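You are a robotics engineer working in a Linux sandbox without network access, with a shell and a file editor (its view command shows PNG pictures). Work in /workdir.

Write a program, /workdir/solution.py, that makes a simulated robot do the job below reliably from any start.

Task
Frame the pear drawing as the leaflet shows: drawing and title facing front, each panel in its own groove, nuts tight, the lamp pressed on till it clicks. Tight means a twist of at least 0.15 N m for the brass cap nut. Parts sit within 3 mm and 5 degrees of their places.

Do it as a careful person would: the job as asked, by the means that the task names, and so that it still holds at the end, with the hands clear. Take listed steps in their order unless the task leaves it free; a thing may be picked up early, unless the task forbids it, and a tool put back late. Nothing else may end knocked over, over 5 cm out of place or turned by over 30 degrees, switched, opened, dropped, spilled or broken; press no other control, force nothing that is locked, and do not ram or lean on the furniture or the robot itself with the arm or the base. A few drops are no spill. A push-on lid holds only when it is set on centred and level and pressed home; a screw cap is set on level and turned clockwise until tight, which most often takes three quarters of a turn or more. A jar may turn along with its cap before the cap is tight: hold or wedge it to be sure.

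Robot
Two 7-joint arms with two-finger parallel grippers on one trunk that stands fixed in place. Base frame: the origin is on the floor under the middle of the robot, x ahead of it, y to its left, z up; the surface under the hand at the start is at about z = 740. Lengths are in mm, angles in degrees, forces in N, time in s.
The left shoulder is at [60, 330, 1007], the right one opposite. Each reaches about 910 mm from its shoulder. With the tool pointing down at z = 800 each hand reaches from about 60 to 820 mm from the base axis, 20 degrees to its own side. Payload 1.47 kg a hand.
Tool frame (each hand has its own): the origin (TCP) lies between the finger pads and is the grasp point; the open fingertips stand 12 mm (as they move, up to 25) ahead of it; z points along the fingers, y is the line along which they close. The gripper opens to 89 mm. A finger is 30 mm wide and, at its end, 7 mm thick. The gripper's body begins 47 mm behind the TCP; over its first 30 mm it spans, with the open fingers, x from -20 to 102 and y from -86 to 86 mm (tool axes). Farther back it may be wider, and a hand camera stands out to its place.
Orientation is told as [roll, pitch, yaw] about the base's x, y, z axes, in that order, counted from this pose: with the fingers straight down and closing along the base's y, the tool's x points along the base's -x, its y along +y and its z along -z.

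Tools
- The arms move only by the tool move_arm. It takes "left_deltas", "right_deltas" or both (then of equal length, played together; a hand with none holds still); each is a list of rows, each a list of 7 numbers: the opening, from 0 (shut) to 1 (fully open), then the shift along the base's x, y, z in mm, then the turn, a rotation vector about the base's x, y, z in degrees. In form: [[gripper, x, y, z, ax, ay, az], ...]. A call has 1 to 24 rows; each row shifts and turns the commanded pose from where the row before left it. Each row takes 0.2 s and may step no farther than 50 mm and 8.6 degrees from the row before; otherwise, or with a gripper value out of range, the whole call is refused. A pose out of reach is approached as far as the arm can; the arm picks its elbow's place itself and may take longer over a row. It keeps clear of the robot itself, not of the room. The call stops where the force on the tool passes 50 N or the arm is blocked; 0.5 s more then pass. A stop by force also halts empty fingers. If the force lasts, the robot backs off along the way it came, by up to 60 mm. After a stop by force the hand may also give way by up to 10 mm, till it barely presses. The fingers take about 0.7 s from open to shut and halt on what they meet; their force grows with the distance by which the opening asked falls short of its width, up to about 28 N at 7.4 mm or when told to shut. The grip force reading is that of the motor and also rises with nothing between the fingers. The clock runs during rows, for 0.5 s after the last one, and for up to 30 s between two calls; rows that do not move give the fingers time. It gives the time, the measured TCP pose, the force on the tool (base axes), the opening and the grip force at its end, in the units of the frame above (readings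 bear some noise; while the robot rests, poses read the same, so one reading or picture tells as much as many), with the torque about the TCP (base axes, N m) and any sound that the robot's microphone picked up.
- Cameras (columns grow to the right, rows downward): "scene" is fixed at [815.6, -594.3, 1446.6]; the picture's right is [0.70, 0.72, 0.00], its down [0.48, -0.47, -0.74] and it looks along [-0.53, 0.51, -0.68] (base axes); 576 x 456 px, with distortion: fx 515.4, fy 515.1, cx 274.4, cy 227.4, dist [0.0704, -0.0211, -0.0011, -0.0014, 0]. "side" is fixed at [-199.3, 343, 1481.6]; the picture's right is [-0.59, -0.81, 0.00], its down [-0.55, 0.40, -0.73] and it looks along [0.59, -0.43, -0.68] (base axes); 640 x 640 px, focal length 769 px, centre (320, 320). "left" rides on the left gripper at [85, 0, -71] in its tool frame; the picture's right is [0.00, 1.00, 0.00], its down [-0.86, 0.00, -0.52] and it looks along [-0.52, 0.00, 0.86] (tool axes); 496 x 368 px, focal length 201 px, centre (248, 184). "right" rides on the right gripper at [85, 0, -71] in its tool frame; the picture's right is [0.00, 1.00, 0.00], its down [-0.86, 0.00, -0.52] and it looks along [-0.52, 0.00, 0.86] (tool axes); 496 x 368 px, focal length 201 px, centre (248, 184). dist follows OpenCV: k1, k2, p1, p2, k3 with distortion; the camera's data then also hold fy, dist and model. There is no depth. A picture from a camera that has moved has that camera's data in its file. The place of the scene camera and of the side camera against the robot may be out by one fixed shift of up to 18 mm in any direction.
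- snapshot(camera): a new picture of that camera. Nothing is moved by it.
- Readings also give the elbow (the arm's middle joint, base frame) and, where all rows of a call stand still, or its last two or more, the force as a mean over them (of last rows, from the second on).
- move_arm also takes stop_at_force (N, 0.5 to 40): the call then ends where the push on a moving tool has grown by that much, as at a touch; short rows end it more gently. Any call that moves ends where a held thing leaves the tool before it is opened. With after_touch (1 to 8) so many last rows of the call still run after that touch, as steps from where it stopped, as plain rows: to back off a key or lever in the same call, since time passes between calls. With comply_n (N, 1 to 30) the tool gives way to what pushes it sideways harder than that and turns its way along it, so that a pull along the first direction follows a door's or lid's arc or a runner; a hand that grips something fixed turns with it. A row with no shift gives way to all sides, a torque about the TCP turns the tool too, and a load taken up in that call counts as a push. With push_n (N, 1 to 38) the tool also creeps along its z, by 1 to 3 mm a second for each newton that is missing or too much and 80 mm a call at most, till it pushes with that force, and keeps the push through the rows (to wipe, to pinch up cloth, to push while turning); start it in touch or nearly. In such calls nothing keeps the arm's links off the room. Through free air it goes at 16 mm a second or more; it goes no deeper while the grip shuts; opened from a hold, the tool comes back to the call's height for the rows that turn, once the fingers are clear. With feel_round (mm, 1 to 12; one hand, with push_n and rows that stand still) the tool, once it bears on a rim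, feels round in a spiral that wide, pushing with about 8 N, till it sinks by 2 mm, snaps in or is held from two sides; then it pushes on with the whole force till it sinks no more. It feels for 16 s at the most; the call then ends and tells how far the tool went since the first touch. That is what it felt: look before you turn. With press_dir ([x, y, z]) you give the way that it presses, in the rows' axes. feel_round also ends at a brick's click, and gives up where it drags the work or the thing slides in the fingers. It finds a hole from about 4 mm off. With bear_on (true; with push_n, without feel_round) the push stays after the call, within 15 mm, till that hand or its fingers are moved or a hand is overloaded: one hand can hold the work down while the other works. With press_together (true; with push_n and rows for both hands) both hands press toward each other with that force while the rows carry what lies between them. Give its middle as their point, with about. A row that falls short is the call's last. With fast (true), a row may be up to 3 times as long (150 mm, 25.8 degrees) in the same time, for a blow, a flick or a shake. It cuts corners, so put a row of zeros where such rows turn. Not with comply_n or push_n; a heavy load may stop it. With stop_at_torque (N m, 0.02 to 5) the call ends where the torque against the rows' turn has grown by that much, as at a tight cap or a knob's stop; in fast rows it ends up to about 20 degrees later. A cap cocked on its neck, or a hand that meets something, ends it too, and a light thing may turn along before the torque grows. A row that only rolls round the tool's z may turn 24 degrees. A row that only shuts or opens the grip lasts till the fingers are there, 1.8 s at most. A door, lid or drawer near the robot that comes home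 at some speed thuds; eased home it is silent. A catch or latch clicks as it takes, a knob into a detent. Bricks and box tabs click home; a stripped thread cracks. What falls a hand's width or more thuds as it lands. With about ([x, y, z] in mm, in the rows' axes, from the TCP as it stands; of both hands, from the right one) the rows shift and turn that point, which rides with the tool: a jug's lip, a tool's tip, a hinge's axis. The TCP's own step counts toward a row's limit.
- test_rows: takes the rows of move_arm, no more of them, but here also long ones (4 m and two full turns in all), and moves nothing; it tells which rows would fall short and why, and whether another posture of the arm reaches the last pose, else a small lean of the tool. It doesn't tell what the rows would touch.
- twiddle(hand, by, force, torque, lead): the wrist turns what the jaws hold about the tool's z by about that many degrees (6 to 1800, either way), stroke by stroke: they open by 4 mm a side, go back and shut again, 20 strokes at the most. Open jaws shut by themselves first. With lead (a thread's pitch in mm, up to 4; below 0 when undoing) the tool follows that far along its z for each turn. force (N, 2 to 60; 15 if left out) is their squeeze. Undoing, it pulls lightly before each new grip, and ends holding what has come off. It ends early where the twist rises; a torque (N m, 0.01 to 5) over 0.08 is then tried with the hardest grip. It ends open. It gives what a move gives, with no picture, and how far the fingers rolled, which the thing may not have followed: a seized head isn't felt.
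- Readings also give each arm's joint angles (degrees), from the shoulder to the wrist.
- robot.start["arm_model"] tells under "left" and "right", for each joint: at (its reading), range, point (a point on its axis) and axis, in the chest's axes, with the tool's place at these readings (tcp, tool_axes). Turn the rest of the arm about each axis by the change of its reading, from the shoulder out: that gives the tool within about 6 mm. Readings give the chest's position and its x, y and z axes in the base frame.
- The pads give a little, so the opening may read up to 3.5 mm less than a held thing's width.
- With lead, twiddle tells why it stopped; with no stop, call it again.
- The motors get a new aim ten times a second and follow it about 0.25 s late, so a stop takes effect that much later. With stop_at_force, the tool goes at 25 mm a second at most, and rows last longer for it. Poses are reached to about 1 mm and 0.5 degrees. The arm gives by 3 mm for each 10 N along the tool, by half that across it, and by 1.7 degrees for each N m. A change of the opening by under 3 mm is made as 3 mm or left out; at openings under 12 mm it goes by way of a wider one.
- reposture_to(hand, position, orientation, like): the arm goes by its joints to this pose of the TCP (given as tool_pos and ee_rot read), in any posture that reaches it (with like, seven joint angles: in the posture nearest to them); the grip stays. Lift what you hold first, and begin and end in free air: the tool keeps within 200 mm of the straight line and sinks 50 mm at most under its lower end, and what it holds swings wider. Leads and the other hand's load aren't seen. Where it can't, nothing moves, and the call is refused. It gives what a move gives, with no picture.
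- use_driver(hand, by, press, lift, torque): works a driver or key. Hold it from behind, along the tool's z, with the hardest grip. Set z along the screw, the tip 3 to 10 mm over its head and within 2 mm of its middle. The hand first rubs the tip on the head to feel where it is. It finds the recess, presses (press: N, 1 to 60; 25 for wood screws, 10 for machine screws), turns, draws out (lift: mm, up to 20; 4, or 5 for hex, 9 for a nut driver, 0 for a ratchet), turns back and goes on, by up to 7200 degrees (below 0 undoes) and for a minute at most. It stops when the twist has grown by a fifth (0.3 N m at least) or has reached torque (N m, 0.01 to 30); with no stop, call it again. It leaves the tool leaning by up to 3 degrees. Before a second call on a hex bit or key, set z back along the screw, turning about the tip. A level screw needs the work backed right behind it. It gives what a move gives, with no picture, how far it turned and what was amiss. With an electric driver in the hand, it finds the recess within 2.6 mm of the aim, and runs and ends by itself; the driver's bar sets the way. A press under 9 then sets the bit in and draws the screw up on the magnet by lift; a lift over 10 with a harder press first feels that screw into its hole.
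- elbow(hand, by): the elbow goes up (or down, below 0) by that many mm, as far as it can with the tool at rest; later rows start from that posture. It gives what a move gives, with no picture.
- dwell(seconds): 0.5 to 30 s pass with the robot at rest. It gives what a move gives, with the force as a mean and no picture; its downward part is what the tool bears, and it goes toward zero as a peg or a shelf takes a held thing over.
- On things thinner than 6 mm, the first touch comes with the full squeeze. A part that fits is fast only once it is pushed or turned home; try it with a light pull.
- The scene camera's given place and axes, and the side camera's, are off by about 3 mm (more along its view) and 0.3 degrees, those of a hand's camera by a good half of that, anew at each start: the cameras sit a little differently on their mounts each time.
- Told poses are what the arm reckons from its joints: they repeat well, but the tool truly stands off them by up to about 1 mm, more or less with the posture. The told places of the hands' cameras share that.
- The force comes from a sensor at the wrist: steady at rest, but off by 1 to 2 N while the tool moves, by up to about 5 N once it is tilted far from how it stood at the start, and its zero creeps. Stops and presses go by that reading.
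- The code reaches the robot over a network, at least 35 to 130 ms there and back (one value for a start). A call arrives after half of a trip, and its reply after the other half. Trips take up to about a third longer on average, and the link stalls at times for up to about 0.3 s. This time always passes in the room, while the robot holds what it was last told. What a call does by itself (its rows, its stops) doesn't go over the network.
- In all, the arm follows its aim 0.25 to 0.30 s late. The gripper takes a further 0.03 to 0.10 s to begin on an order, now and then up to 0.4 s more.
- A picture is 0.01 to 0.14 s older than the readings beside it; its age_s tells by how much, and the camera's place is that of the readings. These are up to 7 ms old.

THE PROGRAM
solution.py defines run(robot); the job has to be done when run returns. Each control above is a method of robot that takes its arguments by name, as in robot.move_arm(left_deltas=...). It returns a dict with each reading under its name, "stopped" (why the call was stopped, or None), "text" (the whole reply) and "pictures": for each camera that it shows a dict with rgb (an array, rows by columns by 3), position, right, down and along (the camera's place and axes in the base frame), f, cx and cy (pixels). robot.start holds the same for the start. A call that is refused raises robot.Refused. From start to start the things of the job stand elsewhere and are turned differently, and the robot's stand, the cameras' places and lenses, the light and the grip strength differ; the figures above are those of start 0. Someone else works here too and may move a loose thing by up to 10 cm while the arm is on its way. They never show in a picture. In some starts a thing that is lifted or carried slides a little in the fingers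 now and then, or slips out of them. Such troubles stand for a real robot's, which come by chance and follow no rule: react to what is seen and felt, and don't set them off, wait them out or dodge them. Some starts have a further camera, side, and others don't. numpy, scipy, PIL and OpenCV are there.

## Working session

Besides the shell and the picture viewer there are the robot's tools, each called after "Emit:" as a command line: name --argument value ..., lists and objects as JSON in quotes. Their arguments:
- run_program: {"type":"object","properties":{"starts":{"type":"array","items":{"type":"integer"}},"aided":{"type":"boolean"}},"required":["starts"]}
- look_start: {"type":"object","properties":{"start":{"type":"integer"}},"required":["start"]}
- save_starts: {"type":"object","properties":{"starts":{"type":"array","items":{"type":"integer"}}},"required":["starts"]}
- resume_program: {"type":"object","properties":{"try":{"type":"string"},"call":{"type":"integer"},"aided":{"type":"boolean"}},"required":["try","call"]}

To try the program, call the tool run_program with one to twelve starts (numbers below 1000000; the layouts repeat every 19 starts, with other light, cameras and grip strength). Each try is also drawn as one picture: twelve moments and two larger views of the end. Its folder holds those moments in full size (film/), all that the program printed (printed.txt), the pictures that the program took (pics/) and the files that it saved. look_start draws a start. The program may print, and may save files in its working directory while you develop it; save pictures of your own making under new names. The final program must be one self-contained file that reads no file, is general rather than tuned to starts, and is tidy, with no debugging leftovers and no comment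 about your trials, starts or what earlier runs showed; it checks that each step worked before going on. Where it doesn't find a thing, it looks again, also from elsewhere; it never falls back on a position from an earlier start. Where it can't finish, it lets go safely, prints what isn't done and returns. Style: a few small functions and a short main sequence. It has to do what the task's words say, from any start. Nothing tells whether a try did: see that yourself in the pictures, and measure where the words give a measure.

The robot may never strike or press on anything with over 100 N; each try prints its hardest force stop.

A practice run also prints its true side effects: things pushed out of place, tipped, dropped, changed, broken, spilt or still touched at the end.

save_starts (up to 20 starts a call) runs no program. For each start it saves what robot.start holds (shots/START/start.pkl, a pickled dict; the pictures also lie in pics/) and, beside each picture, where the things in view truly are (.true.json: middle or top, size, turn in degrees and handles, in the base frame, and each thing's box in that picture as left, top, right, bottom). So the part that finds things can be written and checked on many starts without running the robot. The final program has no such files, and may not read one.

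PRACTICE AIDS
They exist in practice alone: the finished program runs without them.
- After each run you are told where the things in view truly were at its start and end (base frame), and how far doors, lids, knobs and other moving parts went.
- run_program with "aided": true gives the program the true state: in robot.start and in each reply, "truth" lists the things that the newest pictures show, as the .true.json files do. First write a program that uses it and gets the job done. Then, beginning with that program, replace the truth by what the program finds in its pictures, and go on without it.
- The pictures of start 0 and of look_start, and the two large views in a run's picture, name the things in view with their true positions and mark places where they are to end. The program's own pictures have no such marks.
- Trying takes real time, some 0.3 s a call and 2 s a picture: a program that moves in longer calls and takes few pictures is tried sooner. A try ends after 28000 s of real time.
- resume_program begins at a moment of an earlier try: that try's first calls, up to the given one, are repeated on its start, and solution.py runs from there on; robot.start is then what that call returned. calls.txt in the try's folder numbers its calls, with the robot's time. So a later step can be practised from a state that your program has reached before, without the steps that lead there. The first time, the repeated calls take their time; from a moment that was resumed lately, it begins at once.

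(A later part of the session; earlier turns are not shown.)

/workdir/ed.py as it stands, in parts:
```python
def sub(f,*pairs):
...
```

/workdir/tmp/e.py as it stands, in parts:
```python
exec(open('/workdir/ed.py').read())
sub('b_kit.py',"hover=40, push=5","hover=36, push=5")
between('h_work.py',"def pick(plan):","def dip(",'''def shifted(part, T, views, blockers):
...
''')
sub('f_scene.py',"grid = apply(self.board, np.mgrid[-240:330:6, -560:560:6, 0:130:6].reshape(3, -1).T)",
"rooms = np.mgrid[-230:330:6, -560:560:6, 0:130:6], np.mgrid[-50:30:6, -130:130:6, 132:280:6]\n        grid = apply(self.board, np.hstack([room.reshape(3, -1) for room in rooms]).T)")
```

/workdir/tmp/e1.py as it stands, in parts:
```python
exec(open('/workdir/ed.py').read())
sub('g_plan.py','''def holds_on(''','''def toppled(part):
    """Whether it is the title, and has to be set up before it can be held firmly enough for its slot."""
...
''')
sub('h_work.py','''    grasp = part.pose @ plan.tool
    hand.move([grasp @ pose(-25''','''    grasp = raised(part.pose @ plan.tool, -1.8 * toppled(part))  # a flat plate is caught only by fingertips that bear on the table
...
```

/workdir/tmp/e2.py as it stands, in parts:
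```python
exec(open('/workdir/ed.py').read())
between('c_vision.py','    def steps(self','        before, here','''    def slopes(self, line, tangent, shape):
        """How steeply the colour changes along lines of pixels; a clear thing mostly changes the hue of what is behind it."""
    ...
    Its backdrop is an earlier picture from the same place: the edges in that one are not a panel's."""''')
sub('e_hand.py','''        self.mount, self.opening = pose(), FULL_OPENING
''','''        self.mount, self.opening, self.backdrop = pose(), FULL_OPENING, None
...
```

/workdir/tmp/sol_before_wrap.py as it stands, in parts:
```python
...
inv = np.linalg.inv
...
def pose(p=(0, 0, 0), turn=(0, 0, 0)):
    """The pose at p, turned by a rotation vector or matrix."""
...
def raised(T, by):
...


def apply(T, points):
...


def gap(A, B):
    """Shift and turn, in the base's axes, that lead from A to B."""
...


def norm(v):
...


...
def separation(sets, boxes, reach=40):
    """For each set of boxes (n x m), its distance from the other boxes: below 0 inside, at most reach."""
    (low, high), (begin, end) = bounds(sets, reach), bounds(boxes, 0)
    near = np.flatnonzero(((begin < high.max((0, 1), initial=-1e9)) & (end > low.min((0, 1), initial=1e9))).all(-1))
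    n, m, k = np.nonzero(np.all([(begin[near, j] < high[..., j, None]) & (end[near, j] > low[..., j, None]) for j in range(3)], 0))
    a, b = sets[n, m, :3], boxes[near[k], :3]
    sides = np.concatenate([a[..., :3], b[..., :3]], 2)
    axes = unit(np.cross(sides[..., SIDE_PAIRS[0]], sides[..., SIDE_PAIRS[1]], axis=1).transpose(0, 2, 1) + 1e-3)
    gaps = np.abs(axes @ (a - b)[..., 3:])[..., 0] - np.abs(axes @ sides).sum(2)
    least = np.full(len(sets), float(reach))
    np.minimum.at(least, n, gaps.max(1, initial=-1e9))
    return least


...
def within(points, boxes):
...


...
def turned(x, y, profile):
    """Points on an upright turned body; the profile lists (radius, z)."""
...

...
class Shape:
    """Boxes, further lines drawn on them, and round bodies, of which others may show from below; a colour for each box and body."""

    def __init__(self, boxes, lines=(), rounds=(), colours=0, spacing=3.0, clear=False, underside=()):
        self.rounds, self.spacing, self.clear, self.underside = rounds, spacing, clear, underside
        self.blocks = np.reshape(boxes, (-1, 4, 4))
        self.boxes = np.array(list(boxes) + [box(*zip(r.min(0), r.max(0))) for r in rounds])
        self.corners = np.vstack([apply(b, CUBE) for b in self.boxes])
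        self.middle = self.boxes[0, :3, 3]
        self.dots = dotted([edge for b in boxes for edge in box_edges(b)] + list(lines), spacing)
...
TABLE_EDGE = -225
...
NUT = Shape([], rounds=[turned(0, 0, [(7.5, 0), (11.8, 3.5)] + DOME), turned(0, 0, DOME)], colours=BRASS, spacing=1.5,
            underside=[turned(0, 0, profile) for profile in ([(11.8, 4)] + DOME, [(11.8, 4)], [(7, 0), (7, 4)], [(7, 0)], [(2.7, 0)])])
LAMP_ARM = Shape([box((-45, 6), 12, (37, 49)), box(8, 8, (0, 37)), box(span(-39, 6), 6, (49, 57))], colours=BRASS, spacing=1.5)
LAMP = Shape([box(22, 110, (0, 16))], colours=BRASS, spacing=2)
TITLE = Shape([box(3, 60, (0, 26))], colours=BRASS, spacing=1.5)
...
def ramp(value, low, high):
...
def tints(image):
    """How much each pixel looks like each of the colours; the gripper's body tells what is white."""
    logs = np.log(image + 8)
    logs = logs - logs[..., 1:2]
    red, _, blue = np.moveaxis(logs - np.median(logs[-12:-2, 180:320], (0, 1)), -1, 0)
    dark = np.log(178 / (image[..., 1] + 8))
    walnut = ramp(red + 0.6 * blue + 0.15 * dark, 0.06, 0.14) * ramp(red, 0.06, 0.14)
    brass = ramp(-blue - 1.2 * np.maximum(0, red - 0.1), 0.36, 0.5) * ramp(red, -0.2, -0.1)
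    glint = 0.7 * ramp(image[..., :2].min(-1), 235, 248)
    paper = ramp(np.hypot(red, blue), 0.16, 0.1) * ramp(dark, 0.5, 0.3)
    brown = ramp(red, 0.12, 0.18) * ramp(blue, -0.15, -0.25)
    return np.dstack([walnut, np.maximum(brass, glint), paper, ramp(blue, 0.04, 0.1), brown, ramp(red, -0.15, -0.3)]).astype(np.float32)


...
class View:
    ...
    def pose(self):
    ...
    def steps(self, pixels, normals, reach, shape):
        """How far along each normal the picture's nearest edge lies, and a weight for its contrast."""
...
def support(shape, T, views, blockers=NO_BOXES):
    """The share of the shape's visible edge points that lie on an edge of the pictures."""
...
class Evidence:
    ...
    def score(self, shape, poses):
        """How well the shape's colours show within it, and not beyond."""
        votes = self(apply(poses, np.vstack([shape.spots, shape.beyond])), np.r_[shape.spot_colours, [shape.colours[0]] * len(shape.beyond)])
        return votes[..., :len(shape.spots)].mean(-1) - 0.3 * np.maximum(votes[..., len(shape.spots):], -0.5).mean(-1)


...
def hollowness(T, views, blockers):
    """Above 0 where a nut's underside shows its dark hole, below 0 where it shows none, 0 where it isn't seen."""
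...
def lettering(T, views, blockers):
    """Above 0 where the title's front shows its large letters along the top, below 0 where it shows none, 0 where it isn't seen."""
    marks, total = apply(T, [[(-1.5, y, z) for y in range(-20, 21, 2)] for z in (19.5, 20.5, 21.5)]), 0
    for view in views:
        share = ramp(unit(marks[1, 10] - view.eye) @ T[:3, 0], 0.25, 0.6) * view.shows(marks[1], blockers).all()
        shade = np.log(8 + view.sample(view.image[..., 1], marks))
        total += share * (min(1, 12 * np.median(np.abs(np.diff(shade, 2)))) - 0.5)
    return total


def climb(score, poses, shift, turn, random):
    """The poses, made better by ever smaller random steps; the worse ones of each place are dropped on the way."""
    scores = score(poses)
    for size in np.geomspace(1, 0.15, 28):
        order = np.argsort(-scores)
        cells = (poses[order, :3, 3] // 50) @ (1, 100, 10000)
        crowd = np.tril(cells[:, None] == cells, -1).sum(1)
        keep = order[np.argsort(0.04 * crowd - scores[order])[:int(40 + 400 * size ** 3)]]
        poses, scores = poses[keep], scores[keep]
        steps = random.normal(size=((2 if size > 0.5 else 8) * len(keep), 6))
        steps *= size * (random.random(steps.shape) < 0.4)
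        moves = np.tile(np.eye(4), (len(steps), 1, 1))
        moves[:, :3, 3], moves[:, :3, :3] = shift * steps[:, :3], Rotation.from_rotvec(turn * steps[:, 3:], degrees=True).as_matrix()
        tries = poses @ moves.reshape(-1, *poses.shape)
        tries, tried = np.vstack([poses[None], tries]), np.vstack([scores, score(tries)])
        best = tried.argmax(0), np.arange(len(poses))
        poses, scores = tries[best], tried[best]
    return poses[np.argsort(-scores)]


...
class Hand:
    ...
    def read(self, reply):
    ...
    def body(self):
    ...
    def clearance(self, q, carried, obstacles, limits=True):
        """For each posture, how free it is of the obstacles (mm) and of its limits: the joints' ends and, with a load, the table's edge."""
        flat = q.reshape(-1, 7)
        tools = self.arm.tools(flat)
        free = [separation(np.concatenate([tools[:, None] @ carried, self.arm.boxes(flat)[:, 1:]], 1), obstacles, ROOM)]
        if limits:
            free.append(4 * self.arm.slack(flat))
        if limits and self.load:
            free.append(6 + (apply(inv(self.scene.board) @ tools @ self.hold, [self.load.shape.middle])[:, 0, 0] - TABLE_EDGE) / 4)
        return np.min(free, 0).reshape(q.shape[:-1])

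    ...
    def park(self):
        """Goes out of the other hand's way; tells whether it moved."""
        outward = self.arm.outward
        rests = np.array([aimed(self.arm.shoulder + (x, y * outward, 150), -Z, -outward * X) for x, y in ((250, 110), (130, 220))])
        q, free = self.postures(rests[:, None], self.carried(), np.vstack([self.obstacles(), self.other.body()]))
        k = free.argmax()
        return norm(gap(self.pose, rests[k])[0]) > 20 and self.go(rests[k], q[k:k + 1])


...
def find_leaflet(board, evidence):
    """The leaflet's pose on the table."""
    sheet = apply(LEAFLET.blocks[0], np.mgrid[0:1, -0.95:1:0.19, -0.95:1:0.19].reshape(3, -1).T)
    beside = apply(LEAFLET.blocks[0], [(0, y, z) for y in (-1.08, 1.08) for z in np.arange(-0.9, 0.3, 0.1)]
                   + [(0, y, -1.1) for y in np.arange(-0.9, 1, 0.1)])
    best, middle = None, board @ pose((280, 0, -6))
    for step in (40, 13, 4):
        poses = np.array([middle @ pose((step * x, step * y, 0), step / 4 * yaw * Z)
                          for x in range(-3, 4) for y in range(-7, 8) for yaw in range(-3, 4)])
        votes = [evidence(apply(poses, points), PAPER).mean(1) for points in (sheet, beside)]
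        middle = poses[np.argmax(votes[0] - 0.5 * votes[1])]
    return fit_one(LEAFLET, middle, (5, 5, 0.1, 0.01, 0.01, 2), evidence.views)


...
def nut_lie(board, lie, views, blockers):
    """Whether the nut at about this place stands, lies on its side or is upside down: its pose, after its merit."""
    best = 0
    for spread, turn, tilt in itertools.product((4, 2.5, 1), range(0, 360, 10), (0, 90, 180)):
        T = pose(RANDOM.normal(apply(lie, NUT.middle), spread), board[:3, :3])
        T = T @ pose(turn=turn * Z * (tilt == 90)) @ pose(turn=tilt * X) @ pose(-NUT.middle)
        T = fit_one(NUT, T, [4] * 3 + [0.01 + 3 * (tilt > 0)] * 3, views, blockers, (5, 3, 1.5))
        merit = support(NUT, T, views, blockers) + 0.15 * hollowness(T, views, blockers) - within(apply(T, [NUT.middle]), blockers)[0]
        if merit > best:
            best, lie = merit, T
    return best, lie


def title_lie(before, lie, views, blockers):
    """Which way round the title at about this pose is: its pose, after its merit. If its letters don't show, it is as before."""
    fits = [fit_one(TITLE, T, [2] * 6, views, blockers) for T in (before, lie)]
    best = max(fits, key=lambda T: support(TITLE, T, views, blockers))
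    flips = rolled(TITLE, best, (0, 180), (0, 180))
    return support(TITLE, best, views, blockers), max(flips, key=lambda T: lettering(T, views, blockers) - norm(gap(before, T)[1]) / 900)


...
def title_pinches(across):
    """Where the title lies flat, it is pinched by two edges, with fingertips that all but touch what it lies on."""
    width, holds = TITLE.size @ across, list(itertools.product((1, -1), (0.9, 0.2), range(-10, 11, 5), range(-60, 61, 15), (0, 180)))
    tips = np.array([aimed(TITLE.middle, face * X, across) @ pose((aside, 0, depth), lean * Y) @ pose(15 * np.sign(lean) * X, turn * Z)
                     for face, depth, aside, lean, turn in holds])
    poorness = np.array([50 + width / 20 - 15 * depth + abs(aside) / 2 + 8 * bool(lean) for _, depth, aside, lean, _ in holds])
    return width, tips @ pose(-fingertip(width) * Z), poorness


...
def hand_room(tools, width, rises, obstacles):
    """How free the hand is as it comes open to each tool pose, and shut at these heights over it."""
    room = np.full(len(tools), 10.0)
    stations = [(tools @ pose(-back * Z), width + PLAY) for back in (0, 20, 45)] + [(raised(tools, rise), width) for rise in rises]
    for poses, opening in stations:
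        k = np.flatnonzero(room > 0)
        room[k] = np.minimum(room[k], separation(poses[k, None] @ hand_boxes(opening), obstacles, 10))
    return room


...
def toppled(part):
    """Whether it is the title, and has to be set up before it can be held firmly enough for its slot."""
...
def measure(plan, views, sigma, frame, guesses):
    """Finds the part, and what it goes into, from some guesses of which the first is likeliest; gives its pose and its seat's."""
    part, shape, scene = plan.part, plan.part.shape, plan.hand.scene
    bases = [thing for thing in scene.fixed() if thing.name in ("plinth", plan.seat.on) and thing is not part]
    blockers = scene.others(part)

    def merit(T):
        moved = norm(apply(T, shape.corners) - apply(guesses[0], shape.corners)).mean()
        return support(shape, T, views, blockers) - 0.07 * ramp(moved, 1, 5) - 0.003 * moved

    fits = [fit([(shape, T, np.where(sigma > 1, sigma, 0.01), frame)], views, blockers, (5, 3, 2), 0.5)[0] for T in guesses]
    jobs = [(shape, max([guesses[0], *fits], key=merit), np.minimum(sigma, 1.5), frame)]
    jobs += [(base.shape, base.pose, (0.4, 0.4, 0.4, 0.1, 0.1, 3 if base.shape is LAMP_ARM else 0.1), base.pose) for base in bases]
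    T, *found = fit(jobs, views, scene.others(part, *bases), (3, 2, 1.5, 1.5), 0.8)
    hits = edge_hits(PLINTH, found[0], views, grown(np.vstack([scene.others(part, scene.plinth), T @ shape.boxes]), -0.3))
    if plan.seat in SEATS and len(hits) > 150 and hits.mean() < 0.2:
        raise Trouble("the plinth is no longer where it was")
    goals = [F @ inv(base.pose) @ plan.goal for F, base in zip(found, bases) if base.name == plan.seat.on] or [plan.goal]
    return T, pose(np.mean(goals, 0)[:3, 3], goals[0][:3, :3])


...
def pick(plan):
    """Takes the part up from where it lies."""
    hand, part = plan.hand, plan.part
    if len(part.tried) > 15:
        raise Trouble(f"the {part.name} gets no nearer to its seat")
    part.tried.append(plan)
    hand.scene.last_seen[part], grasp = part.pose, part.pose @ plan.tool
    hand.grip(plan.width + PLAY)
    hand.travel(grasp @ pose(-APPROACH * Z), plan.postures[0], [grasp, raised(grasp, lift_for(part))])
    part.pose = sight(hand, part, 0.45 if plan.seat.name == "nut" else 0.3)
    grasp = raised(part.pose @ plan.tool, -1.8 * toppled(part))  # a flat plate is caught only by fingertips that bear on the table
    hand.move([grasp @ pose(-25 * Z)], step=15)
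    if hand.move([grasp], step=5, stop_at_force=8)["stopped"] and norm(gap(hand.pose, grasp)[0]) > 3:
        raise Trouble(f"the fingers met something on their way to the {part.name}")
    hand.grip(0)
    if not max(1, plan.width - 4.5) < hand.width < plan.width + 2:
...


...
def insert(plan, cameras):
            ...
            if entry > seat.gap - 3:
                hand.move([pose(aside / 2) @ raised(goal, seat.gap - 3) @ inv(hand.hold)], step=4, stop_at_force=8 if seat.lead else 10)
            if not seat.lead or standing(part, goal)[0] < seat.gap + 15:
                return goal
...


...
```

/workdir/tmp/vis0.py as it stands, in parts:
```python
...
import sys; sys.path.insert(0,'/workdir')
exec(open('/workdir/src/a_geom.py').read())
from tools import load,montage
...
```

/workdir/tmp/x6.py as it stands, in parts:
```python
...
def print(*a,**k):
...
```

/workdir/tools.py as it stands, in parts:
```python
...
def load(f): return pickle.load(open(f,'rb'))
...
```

```bash
cd /workdir && python - <<'E'
exec(open('/workdir/ed.py').read())
sub('f_scene.py',"best, middle = None, board @ pose((280, 0, -6))","middle = board @ pose((280, 0, -6))",
"""        merit = support(NUT, T, views, blockers) + 0.15 * hollowness(T, views, blockers) - within(apply(T, [NUT.middle]), blockers)[0]
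""","""        merit = (support(NUT, T, views, blockers) + 0.15 * hollowness(T, views, blockers)
                 - within(apply(T, [NUT.middle]), blockers)[0])
""",
"""    return support(TITLE, best, views, blockers), max(flips, key=lambda T: lettering(T, views, blockers) - norm(gap(before, T)[1]) / 900)
""","""    return (support(TITLE, best, views, blockers),
            max(flips, key=lambda T: lettering(T, views, blockers) - norm(gap(before, T)[1]) / 900))
""")
sub('a_geom.py',"(end[near, j] > low[..., j, None]) for j in range(3)], 0))","(end[near, j] > low[..., j, None])\n                                 for j in range(3)], 0))",
'"""Boxes, further lines drawn on them, and round bodies, of which others may show from below; a colour for each box and body."""',
'"""Boxes, further lines drawn on them, and round bodies (others may show from below); a colour for each box and body."""')
sub('b_kit.py',"underside=[turned(0, 0, profile) for profile in (","underside=[turned(0, 0, profile)\n                       for profile in (")
sub('c_vision.py',"ramp(blue, 0.04, 0.1), brown, ramp(red","ramp(blue, 0.04, 0.1), brown,\n                      ramp(red",
"shape.beyond])), np.r_[shape.spot_colours","shape.beyond])),\n                     np.r_[shape.spot_colours",
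'''"""Above 0 where the title's front shows its large letters along the top, below 0 where it shows none, 0 where it isn't seen."""''',
'''"""Above 0 where the title's front shows its large letters along the top, below 0 where it shows none, 0 if unseen."""''',
"        moves[:, :3, 3], moves[:, :3, :3] = shift * steps[:, :3], Rotation","        moves[:, :3, 3] = shift * steps[:, :3]\n        moves[:, :3, :3] = Rotation")
sub('e_hand.py','''"""For each posture, how free it is of the obstacles (mm) and of its limits: the joints' ends and, with a load, the table's edge."""''',
'''"""For each posture, how free it is (mm) of the obstacles, the joints' ends and, with a load, the table's edge."""''',
"""            free.append(6 + (apply(inv(self.scene.board) @ tools @ self.hold, [self.load.shape.middle])[:, 0, 0] - TABLE_EDGE) / 4)
""","""            middles = apply(inv(self.scene.board) @ tools @ self.hold, [self.load.shape.middle])
            free.append(6 + (middles[:, 0, 0] - TABLE_EDGE) / 4)
""",
"-Z, -outward * X) for x, y in ((250","-Z, -outward * X)\n                          for x, y in ((250")
sub('g_plan.py',"    width, holds = TITLE.size @ across, list(","    width = TITLE.size @ across\n    holds = list(",
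"lean * Y) @ pose(15 * np.sign(lean) * X, turn * Z)\n                     for face","lean * Y)\n                     @ pose(15 * np.sign(lean) * X, turn * Z) for face",
"for back in (0, 20, 45)] + [(raised(tools, rise)","for back in (0, 20, 45)]\n    stations += [(raised(tools, rise)")
sub('h_work.py',"3 if base.shape is LAMP_ARM else 0.1), base.pose) for base in bases]","3 if base.shape is LAMP_ARM else 0.1), base.pose)\n             for base in bases]",
"    grasp = raised(part.pose @ plan.tool, -1.8 * toppled(part))  # a flat plate is caught only by fingertips that bear on the table\n",
"    # A flat plate is caught only by fingertips that bear on the table.\n    grasp = raised(part.pose @ plan.tool, -1.8 * toppled(part))\n",
"@ inv(hand.hold)], step=4, stop_at_force=8 if seat.lead else 10)","@ inv(hand.hold)], step=4,\n                          stop_at_force=8 if seat.lead else 10)")
E
python build.py && awk 'length>130' solution.py | wc -l && python - <<'E'
import ast,difflib
a=ast.unparse(ast.parse(open('/workdir/tmp/sol_before_wrap.py').read())).splitlines()
b=ast.unparse(ast.parse(open('/workdir/solution.py').read())).splitlines()
for l in difflib.unified_diff(a,b,lineterm='',n=0): print(l[:200])
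E
cp -r src tmp/src_047; cat dry.py | head -30; time python dry.py 6 | tail -8; diff <(cat src/*.py) solution.py && echo clean
```

```text
0
--- 
+++ 
@@ -144 +144 @@
-    """Boxes, further lines drawn on them, and round bodies, of which others may show from below; a colour for each box and body."""
+    """Boxes, further lines drawn on them, and round bodies (others may show from below); a colour for each box and body."""
@@ -493 +493 @@
-    """Above 0 where the title's front shows its large letters along the top, below 0 where it shows none, 0 where it isn't seen."""
+    """Above 0 where the title's front shows its large letters along the top, below 0 where it shows none, 0 if unseen."""
@@ -513 +513,2 @@
-        moves[:, :3, 3], moves[:, :3, :3] = (shift * steps[:, :3], Rotation.from_rotvec(turn * steps[:, 3:], degrees=True).as_matrix())
+        moves[:, :3, 3] = shift * steps[:, :3]
+        moves[:, :3, :3] = Rotation.from_rotvec(turn * steps[:, 3:], degrees=True).as_matrix()
@@ -742 +743 @@
-        """For each posture, how free it is of the obstacles (mm) and of its limits: the joints' ends and, with a load, the table's edge."""
+        """For each posture, how free it is (mm) of the obstacles, the joints' ends and, with a load, the table's edge."""
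@@ -749 +750,2 @@
-            free.append(6 + (apply(inv(self.scene.board) @ tools @ self.hold, [self.load.shape.middle])[:, 0, 0] - TABLE_EDGE) / 4)
+            middles = apply(inv(self.scene.board) @ tools @ self.hold, [self.load.shape.middle])
+            free.append(6 + (middles[:, 0, 0] - TABLE_EDGE) / 4)
@@ -894 +896 @@
-    best, middle = (None, board @ pose((280, 0, -6)))
+    middle = board @ pose((280, 0, -6))
@@ -1130 +1132,2 @@
-    width, holds = (TITLE.size @ across, list(itertools.product((1, -1), (0.9, 0.2), range(-10, 11, 5), range(-60, 61, 15), (0, 180))))
+    width = TITLE.size @ across
+    holds = list(itertools.product((1, -1), (0.9, 0.2), range(-10, 11, 5), range(-60, 61, 15), (0, 180)))
@@ -1160 +1163,2 @@
-    stations = [(tools @ pose(-back * Z), width + PLAY) for back in (0, 20, 45)] + [(raised(tools, rise), width) for rise in rises]
+    stations = [(tools @ pose(-back * Z), width + PLAY) for back in (0, 20, 45)]
+    stations += [(raised(tools, rise), width) for rise in rises]
"""dry run of solution.py on a kinematic fake robot: python dry.py LAYOUT"""
import sys,os,pickle,traceback,numpy as np
os.makedirs('/tmp/dry'+sys.argv[1],exist_ok=True);os.chdir('/tmp/dry'+sys.argv[1])
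for f in('log.txt','calls.log'):
    if os.path.exists(f): os.remove(f)
s=int(sys.argv[1]);G={'__name__':'sol'};exec(compile(open('/workdir/solution.py').read(),'solution.py','exec'),G);globals().update({k:v for k,v in G.items() if k[0]!='_' and k!='print'})
class Robot:
    class Refused(Exception): pass
    def __init__(r):
        r.start=pickle.load(open(f'/workdir/shots/{s}/start.pkl','rb'));r.t=0;r.n=0
        r.arm={k:Arm(r.start,k) for k in('left','right')};r.q={k:np.array(r.start[k+'_joint angles']) for k in r.arm}
        r.T={k:tool_pose(r.start,k) for k in r.arm};r.w={k:88.7 for k in r.arm}
    def rep(r,**k):
        d=dict(clock=r.t,stopped=None,text='');r.n+=1
        for h in r.arm:
            d.update({h+'_tool_pos':r.T[h][:3,3].round(1).tolist(),h+'_ee_rot':Rotation.from_matrix(r.T[h][:3,:3]@np.diag([-1.,1,-1])).as_euler('xyz',degrees=True).round(2).tolist(),h+'_grip_width':r.w[h],h+'_joint angles':r.q[h].tolist(),h+'_contact_force':[0,0,0],h+'_moment':[0,0,0]})
        d.update(k);return d
    def move_arm(r,left_deltas=None,right_deltas=None,stop_at_force=None,**k):
        h='left' if left_deltas else 'right';rows=left_deltas or right_deltas;assert len(rows)<=24
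        f=sys._getframe();names=[]
        while f:
            names.append(f.f_code.co_name)
            if f.f_code.co_name=='pick' and 'plan' in f.f_locals: plan=f.f_locals['plan']
            f=f.f_back
        for row in rows:
            assert norm(np.array(row[1:4]))<=50 and norm(np.array(row[4:]))<=8.6
            r.T[h]=pose(r.T[h][:3,3]+row[1:4],pose(turn=row[4:])[:3,:3]@r.T[h][:3,:3]);r.q[h]=r.arm[h].solve(r.T[h][None],r.q[h])[0][0];r.t+=.2
        if row[0]>0: r.w[h]=row[0]*88.7
        elif 'grip' in names: r.w[h]=plan.width if 'pick' in names else 0
        r.t+=.6
The drawing is framed.
6 clock 2156 calls 418
clean
real	1m59.220s
user	1m44.786s
sys	0m15.612s
```

Emit:
run_program --starts '[81,82,83,84,85,86]'

```text
start 81: the program ran to its end; ended at 1105 s after 434 calls; force stops 0; side effects: none; picture: runs/047_start81/film.png
truly, at the start (base frame, mm): short bottom rail middle [367.0, 34.0, 754.0], turned -103.0 degrees; grooved post middle [689.0, -286.0, 818.0], turned 172.0 degrees; grooved post middle [679.0, -381.0, 828.0], turned 63.0 degrees; clear pane middle [523.0, 190.0, 824.0], turned -90.0 degrees; window mount middle [437.0, 190.0, 824.0], turned -90.0 degrees; pear drawing middle [478.0, 190.0, 824.0], turned -90.0 degrees; backing board middle [568.0, 190.0, 824.0], turned -90.0 degrees; long top rail middle [370.0, -240.0, 767.0], turned -90.0 degrees; lamp arm middle [555.0, -450.0, 778.0], turned -90.0 degrees; title plate middle [360.0, 195.0, 763.0], turned -90.0 degrees; brass cap nut middle [470.0, -295.0, 756.0], turned -90.0 degrees; brass cap nut middle [470.0, -355.0, 756.0], turned -90.0 degrees; picture lamp middle [417.0, -448.0, 754.0], turned 8.0 degrees; frame plinth middle [500.0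, -95.0, 762.0], turned -90.0 degrees; green parts board middle [465.0, -95.0, 758.0], turned -90.0 degrees; framing leaflet middle [789.0, -185.0, 873.0], turned -96.0 degrees
truly, at the end (base frame, mm): short bottom rail middle [505.0, -95.0, 776.0], turned -90.0 degrees; grooved post middle [505.0, 11.0, 857.0], turned -91.0 degrees; grooved post middle [505.0, -201.0, 857.0], turned 89.0 degrees; clear pane middle [494.0, -94.0, 858.0], turned -90.0 degrees; window mount middle [502.0, -94.0, 858.0], turned -90.0 degrees; pear drawing middle [509.0, -94.0, 858.0], turned -90.0 degrees; backing board middle [517.0, -94.0, 858.0], turned -90.0 degrees; long top rail middle [505.0, -95.0, 954.0], turned -90.0 degrees; lamp arm middle [485.0, -95.0, 978.0], turned -90.0 degrees; title plate middle [469.0, -95.0, 774.0], turned -90.0 degrees; brass cap nut middle [505.0, 11.0, 959.0], turned -90.0 degrees; brass cap nut middle [505.0, -201.0, 959.0], turned -82.0 degrees; picture lamp middle [466.0, -95.0, 1005.0], turned 93.0 degrees
The drawing is framed.

start 82: the program ran to its end; ended at 1157 s after 464 calls; force stops 0; side effects: none; picture: runs/047_start82/film.png
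truly, at the start (base frame, mm): short bottom rail middle [370.0, 115.0, 754.0], turned -90.0 degrees; grooved post middle [609.0, -210.0, 849.0], turned -11.0 degrees; grooved post middle [325.0, -337.0, 757.0], turned -83.0 degrees; clear pane middle [523.0, 290.0, 824.0], turned -90.0 degrees; window mount middle [437.0, 290.0, 824.0], turned -90.0 degrees; pear drawing middle [478.0, 290.0, 824.0], turned -90.0 degrees; backing board middle [568.0, 290.0, 824.0], turned -90.0 degrees; long top rail middle [348.0, -168.0, 767.0], turned 102.0 degrees; lamp arm middle [555.0, -350.0, 778.0], turned -90.0 degrees; title plate middle [360.0, 295.0, 763.0], turned -90.0 degrees; brass cap nut middle [460.0, -207.0, 756.0], turned -80.0 degrees; brass cap nut middle [470.0, -255.0, 756.0], turned -90.0 degrees; picture lamp middle [420.0, -330.0, 754.0], turned -90.0 degrees; frame plinth middle [500.0, 5.0, 762.0], turned -90.0 degrees; green parts board middle [465.0, 5.0, 758.0], turned -90.0 degrees; framing leaflet middle [803.0, 4.0, 873.0], turned -105.0 degrees
truly, at the end (base frame, mm): short bottom rail middle [505.0, 6.0, 776.0], turned -90.0 degrees; grooved post middle [505.0, 111.0, 857.0], turned -91.0 degrees; grooved post middle [505.0, -100.0, 857.0], turned 89.0 degrees; clear pane middle [494.0, 6.0, 858.0], turned -90.0 degrees; window mount middle [501.0, 6.0, 858.0], turned -90.0 degrees; pear drawing middle [509.0, 6.0, 858.0], turned -90.0 degrees; backing board middle [516.0, 6.0, 858.0], turned -90.0 degrees; long top rail middle [504.0, 5.0, 954.0], turned 90.0 degrees; lamp arm middle [484.0, 5.0, 978.0], turned -90.0 degrees; title plate middle [469.0, 6.0, 774.0], turned -90.0 degrees; brass cap nut middle [505.0, -100.0, 959.0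], turned -105.0 degrees; brass cap nut middle [505.0, 111.0, 959.0], turned -83.0 degrees; picture lamp middle [465.0, 5.0, 1005.0], turned -89.0 degrees
The drawing is framed.

start 83: the program ran to its end; ended at 1305 s after 528 calls; force stops 0; side effects: none; picture: runs/047_start83/film.png
truly, at the start (base frame, mm): short bottom rail middle [559.0, -4.0, 754.0], turned -81.0 degrees; grooved post middle [266.0, -233.0, 757.0], turned -1.0 degrees; grooved post middle [378.0, -273.0, 775.0], turned -34.0 degrees; clear pane middle [473.0, 240.0, 824.0], turned -90.0 degrees; window mount middle [387.0, 240.0, 824.0], turned -90.0 degrees; pear drawing middle [428.0, 240.0, 824.0], turned -90.0 degrees; backing board middle [518.0, 240.0, 824.0], turned -90.0 degrees; long top rail middle [320.0, -190.0, 767.0], turned -90.0 degrees; lamp arm middle [505.0, -400.0, 778.0], turned -90.0 degrees; title plate middle [310.0, 245.0, 763.0], turned -90.0 degrees; brass cap nut middle [420.0, -245.0, 756.0], turned -90.0 degrees; picture lamp middle [370.0, -380.0, 754.0], turned -90.0 degrees; frame plinth middle [450.0, -45.0, 762.0], turned -90.0 degrees; green parts board middle [415.0, -45.0, 758.0], turned -90.0 degrees; framing leaflet middle [745.0, 40.0, 873.0], turned -100.0 degrees
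truly, at the end (base frame, mm): short bottom rail middle [455.0, -45.0, 776.0], turned -90.0 degrees; grooved post middle [455.0, 61.0, 857.0], turned -91.0 degrees; grooved post middle [455.0, -151.0, 857.0], turned 89.0 degrees; clear pane middle [444.0, -45.0, 858.0], turned -90.0 degrees; window mount middle [451.0, -45.0, 858.0], turned -90.0 degrees; pear drawing middle [459.0, -45.0, 858.0], turned -90.0 degrees; backing board middle [466.0, -45.0, 858.0], turned -90.0 degrees; long top rail middle [455.0, -44.0, 954.0], turned -90.0 degrees; lamp arm middle [435.0, -44.0, 978.0], turned -90.0 degrees; title plate middle [419.0, -46.0, 774.0], turned -90.0 degrees; brass cap nut middle [455.0, -151.0, 959.0], turned -114.0 degrees; picture lamp middle [416.0, -44.0, 1005.0], turned -90.0 degrees
Trouble: the nut is not in sight
The drawing is framed.

start 84: the program ran to its end; ended at 1861 s after 727 calls; force stops 0; side effects: none; picture: runs/047_start84/film.png
truly, at the start (base frame, mm): short bottom rail middle [320.0, 115.0, 754.0], turned -90.0 degrees; grooved post middle [518.0, -389.0, 757.0], turned 115.0 degrees; grooved post middle [467.0, -289.0, 849.0], turned 116.0 degrees; clear pane middle [477.0, 290.0, 824.0], turned -90.0 degrees; window mount middle [387.0, 290.0, 824.0], turned -90.0 degrees; pear drawing middle [432.0, 290.0, 824.0], turned -90.0 degrees; backing board middle [522.0, 290.0, 824.0], turned -90.0 degrees; long top rail middle [292.0, -173.0, 767.0], turned 103.0 degrees; lamp arm middle [505.0, -350.0, 778.0], turned -90.0 degrees; title plate middle [310.0, 295.0, 763.0], turned -90.0 degrees; brass cap nut middle [420.0, -195.0, 756.0], turned -90.0 degrees; brass cap nut middle [420.0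, -255.0, 756.0], turned -90.0 degrees; picture lamp middle [373.0, -347.0, 754.0], turned 21.0 degrees; frame plinth middle [450.0, 5.0, 762.0], turned -90.0 degrees; green parts board middle [415.0, 5.0, 758.0], turned -90.0 degrees; framing leaflet middle [707.0, 63.0, 873.0], turned -98.0 degrees
truly, at the end (base frame, mm): short bottom rail middle [482.0, -4.0, 776.0], turned -81.0 degrees; grooved post middle [500.0, -109.0, 857.0], turned 98.0 degrees; grooved post middle [465.0, 101.0, 857.0], turned -82.0 degrees; clear pane middle [471.0, -6.0, 858.0], turned -81.0 degrees; window mount middle [479.0, -5.0, 858.0], turned -81.0 degrees; pear drawing middle [486.0, -3.0, 858.0], turned -81.0 degrees; backing board middle [493.0, -2.0, 858.0], turned -81.0 degrees; long top rail middle [482.0, -5.0, 954.0], turned 100.0 degrees; lamp arm middle [462.0, -8.0, 978.0], turned -80.0 degrees; title plate middle [447.0, -10.0, 774.0], turned -80.0 degrees; brass cap nut middle [500.0, -109.0, 959.0], turned -107.0 degrees; brass cap nut middle [465.0, 101.0, 959.0], turned -82.0 degrees; picture lamp middle [443.0, -12.0, 1005.0], turned 102.0 degrees
Trouble: the nut slipped out of the fingers
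Trouble: the nut doesn't get tight
The drawing is framed.

start 85: the program ran to its end; ended at 1317 s after 516 calls; force stops 0; side effects: none; picture: runs/047_start85/film.png
truly, at the start (base frame, mm): short bottom rail middle [246.0, 42.0, 754.0], turned -109.0 degrees; grooved post middle [592.0, -297.0, 815.0], turned 54.0 degrees; grooved post middle [591.0, -223.0, 816.0], turned -175.0 degrees; clear pane middle [423.0, 240.0, 824.0], turned -90.0 degrees; window mount middle [337.0, 240.0, 824.0], turned -90.0 degrees; pear drawing middle [378.0, 240.0, 824.0], turned -90.0 degrees; backing board middle [468.0, 240.0, 824.0], turned -90.0 degrees; long top rail middle [266.0, -342.0, 767.0], turned -88.0 degrees; lamp arm middle [455.0, -400.0, 778.0], turned -90.0 degrees; title plate middle [260.0, 245.0, 763.0], turned -90.0 degrees; brass cap nut middle [370.0, -245.0, 756.0], turned -90.0 degrees; brass cap nut middle [370.0, -305.0, 756.0], turned -90.0 degrees; picture lamp middle [320.0, -380.0, 754.0], turned -90.0 degrees; frame plinth middle [400.0, -45.0, 762.0], turned -90.0 degrees; framing leaflet middle [675.0, -87.0, 873.0], turned -86.0 degrees; green parts board middle [365.0, -45.0, 758.0], turned -90.0 degrees
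truly, at the end (base frame, mm): short bottom rail middle [405.0, -45.0, 776.0], turned -90.0 degrees; grooved post middle [405.0, -151.0, 857.0], turned 89.0 degrees; grooved post middle [405.0, 61.0, 857.0], turned -91.0 degrees; clear pane middle [394.0, -44.0, 858.0], turned -90.0 degrees; window mount middle [401.0, -45.0, 858.0], turned -90.0 degrees; pear drawing middle [409.0, -45.0, 858.0], turned -90.0 degrees; backing board middle [416.0, -45.0, 858.0], turned -90.0 degrees; long top rail middle [405.0, -45.0, 954.0], turned -90.0 degrees; lamp arm middle [385.0, -45.0, 978.0], turned -90.0 degrees; title plate middle [369.0, -45.0, 774.0], turned -90.0 degrees; brass cap nut middle [405.0, -151.0, 959.0], turned -119.0 degrees; brass cap nut middle [405.0, 61.0, 959.0], turned -52.0 degrees; picture lamp middle [365.0, -45.0, 1005.0], turned -89.0 degrees
Trouble: the title slipped out of the fingers
The drawing is framed.

start 86: the program ran to its end; ended at 1307 s after 568 calls; force stops 0; side effects: none; picture: runs/047_start86/film.png
truly, at the start (base frame, mm): short bottom rail middle [259.0, 149.0, 753.0], turned -90.0 degrees; grooved post middle [515.0, -205.0, 853.0], turned -90.0 degrees; grooved post middle [436.0, -355.0, 757.0], turned 130.0 degrees; clear pane middle [473.0, 290.0, 824.0], turned -90.0 degrees; window mount middle [387.0, 290.0, 824.0], turned -90.0 degrees; pear drawing middle [428.0, 290.0, 824.0], turned -90.0 degrees; backing board middle [518.0, 290.0, 824.0], turned -90.0 degrees; long top rail middle [320.0, -140.0, 767.0], turned -90.0 degrees; lamp arm middle [505.0, -350.0, 778.0], turned -90.0 degrees; title plate middle [310.0, 295.0, 763.0], turned -90.0 degrees; brass cap nut middle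 [420.0, -195.0, 756.0], turned -90.0 degrees; brass cap nut middle [433.0, -253.0, 756.0], turned 134.0 degrees; picture lamp middle [370.0, -330.0, 754.0], turned -90.0 degrees; frame plinth middle [450.0, 5.0, 762.0], turned -90.0 degrees; green parts board middle [415.0, 5.0, 758.0], turned -90.0 degrees; framing leaflet middle [714.0, 131.0, 873.0], turned -93.0 degrees
truly, at the end (base frame, mm): short bottom rail middle [455.0, 5.0, 776.0], turned -90.0 degrees; grooved post middle [455.0, 111.0, 857.0], turned -91.0 degrees; grooved post middle [455.0, -101.0, 857.0], turned 89.0 degrees; clear pane middle [444.0, 5.0, 858.0], turned -90.0 degrees; window mount middle [452.0, 5.0, 858.0], turned -90.0 degrees; pear drawing middle [459.0, 5.0, 858.0], turned -90.0 degrees; backing board middle [467.0, 4.0, 858.0], turned -90.0 degrees; long top rail middle [455.0, 5.0, 954.0], turned -90.0 degrees; lamp arm middle [435.0, 5.0, 978.0], turned -90.0 degrees; title plate middle [419.0, 5.0, 774.0], turned -90.0 degrees; brass cap nut middle [455.0, -101.0, 959.0], turned -114.0 degrees; brass cap nut middle [455.0, 111.0, 959.0], turned 177.0 degrees; picture lamp middle [416.0, 5.0, 1005.0], turned -90.0 degrees
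Trouble: the short rail slipped out of the fingers
The drawing is framed.
```

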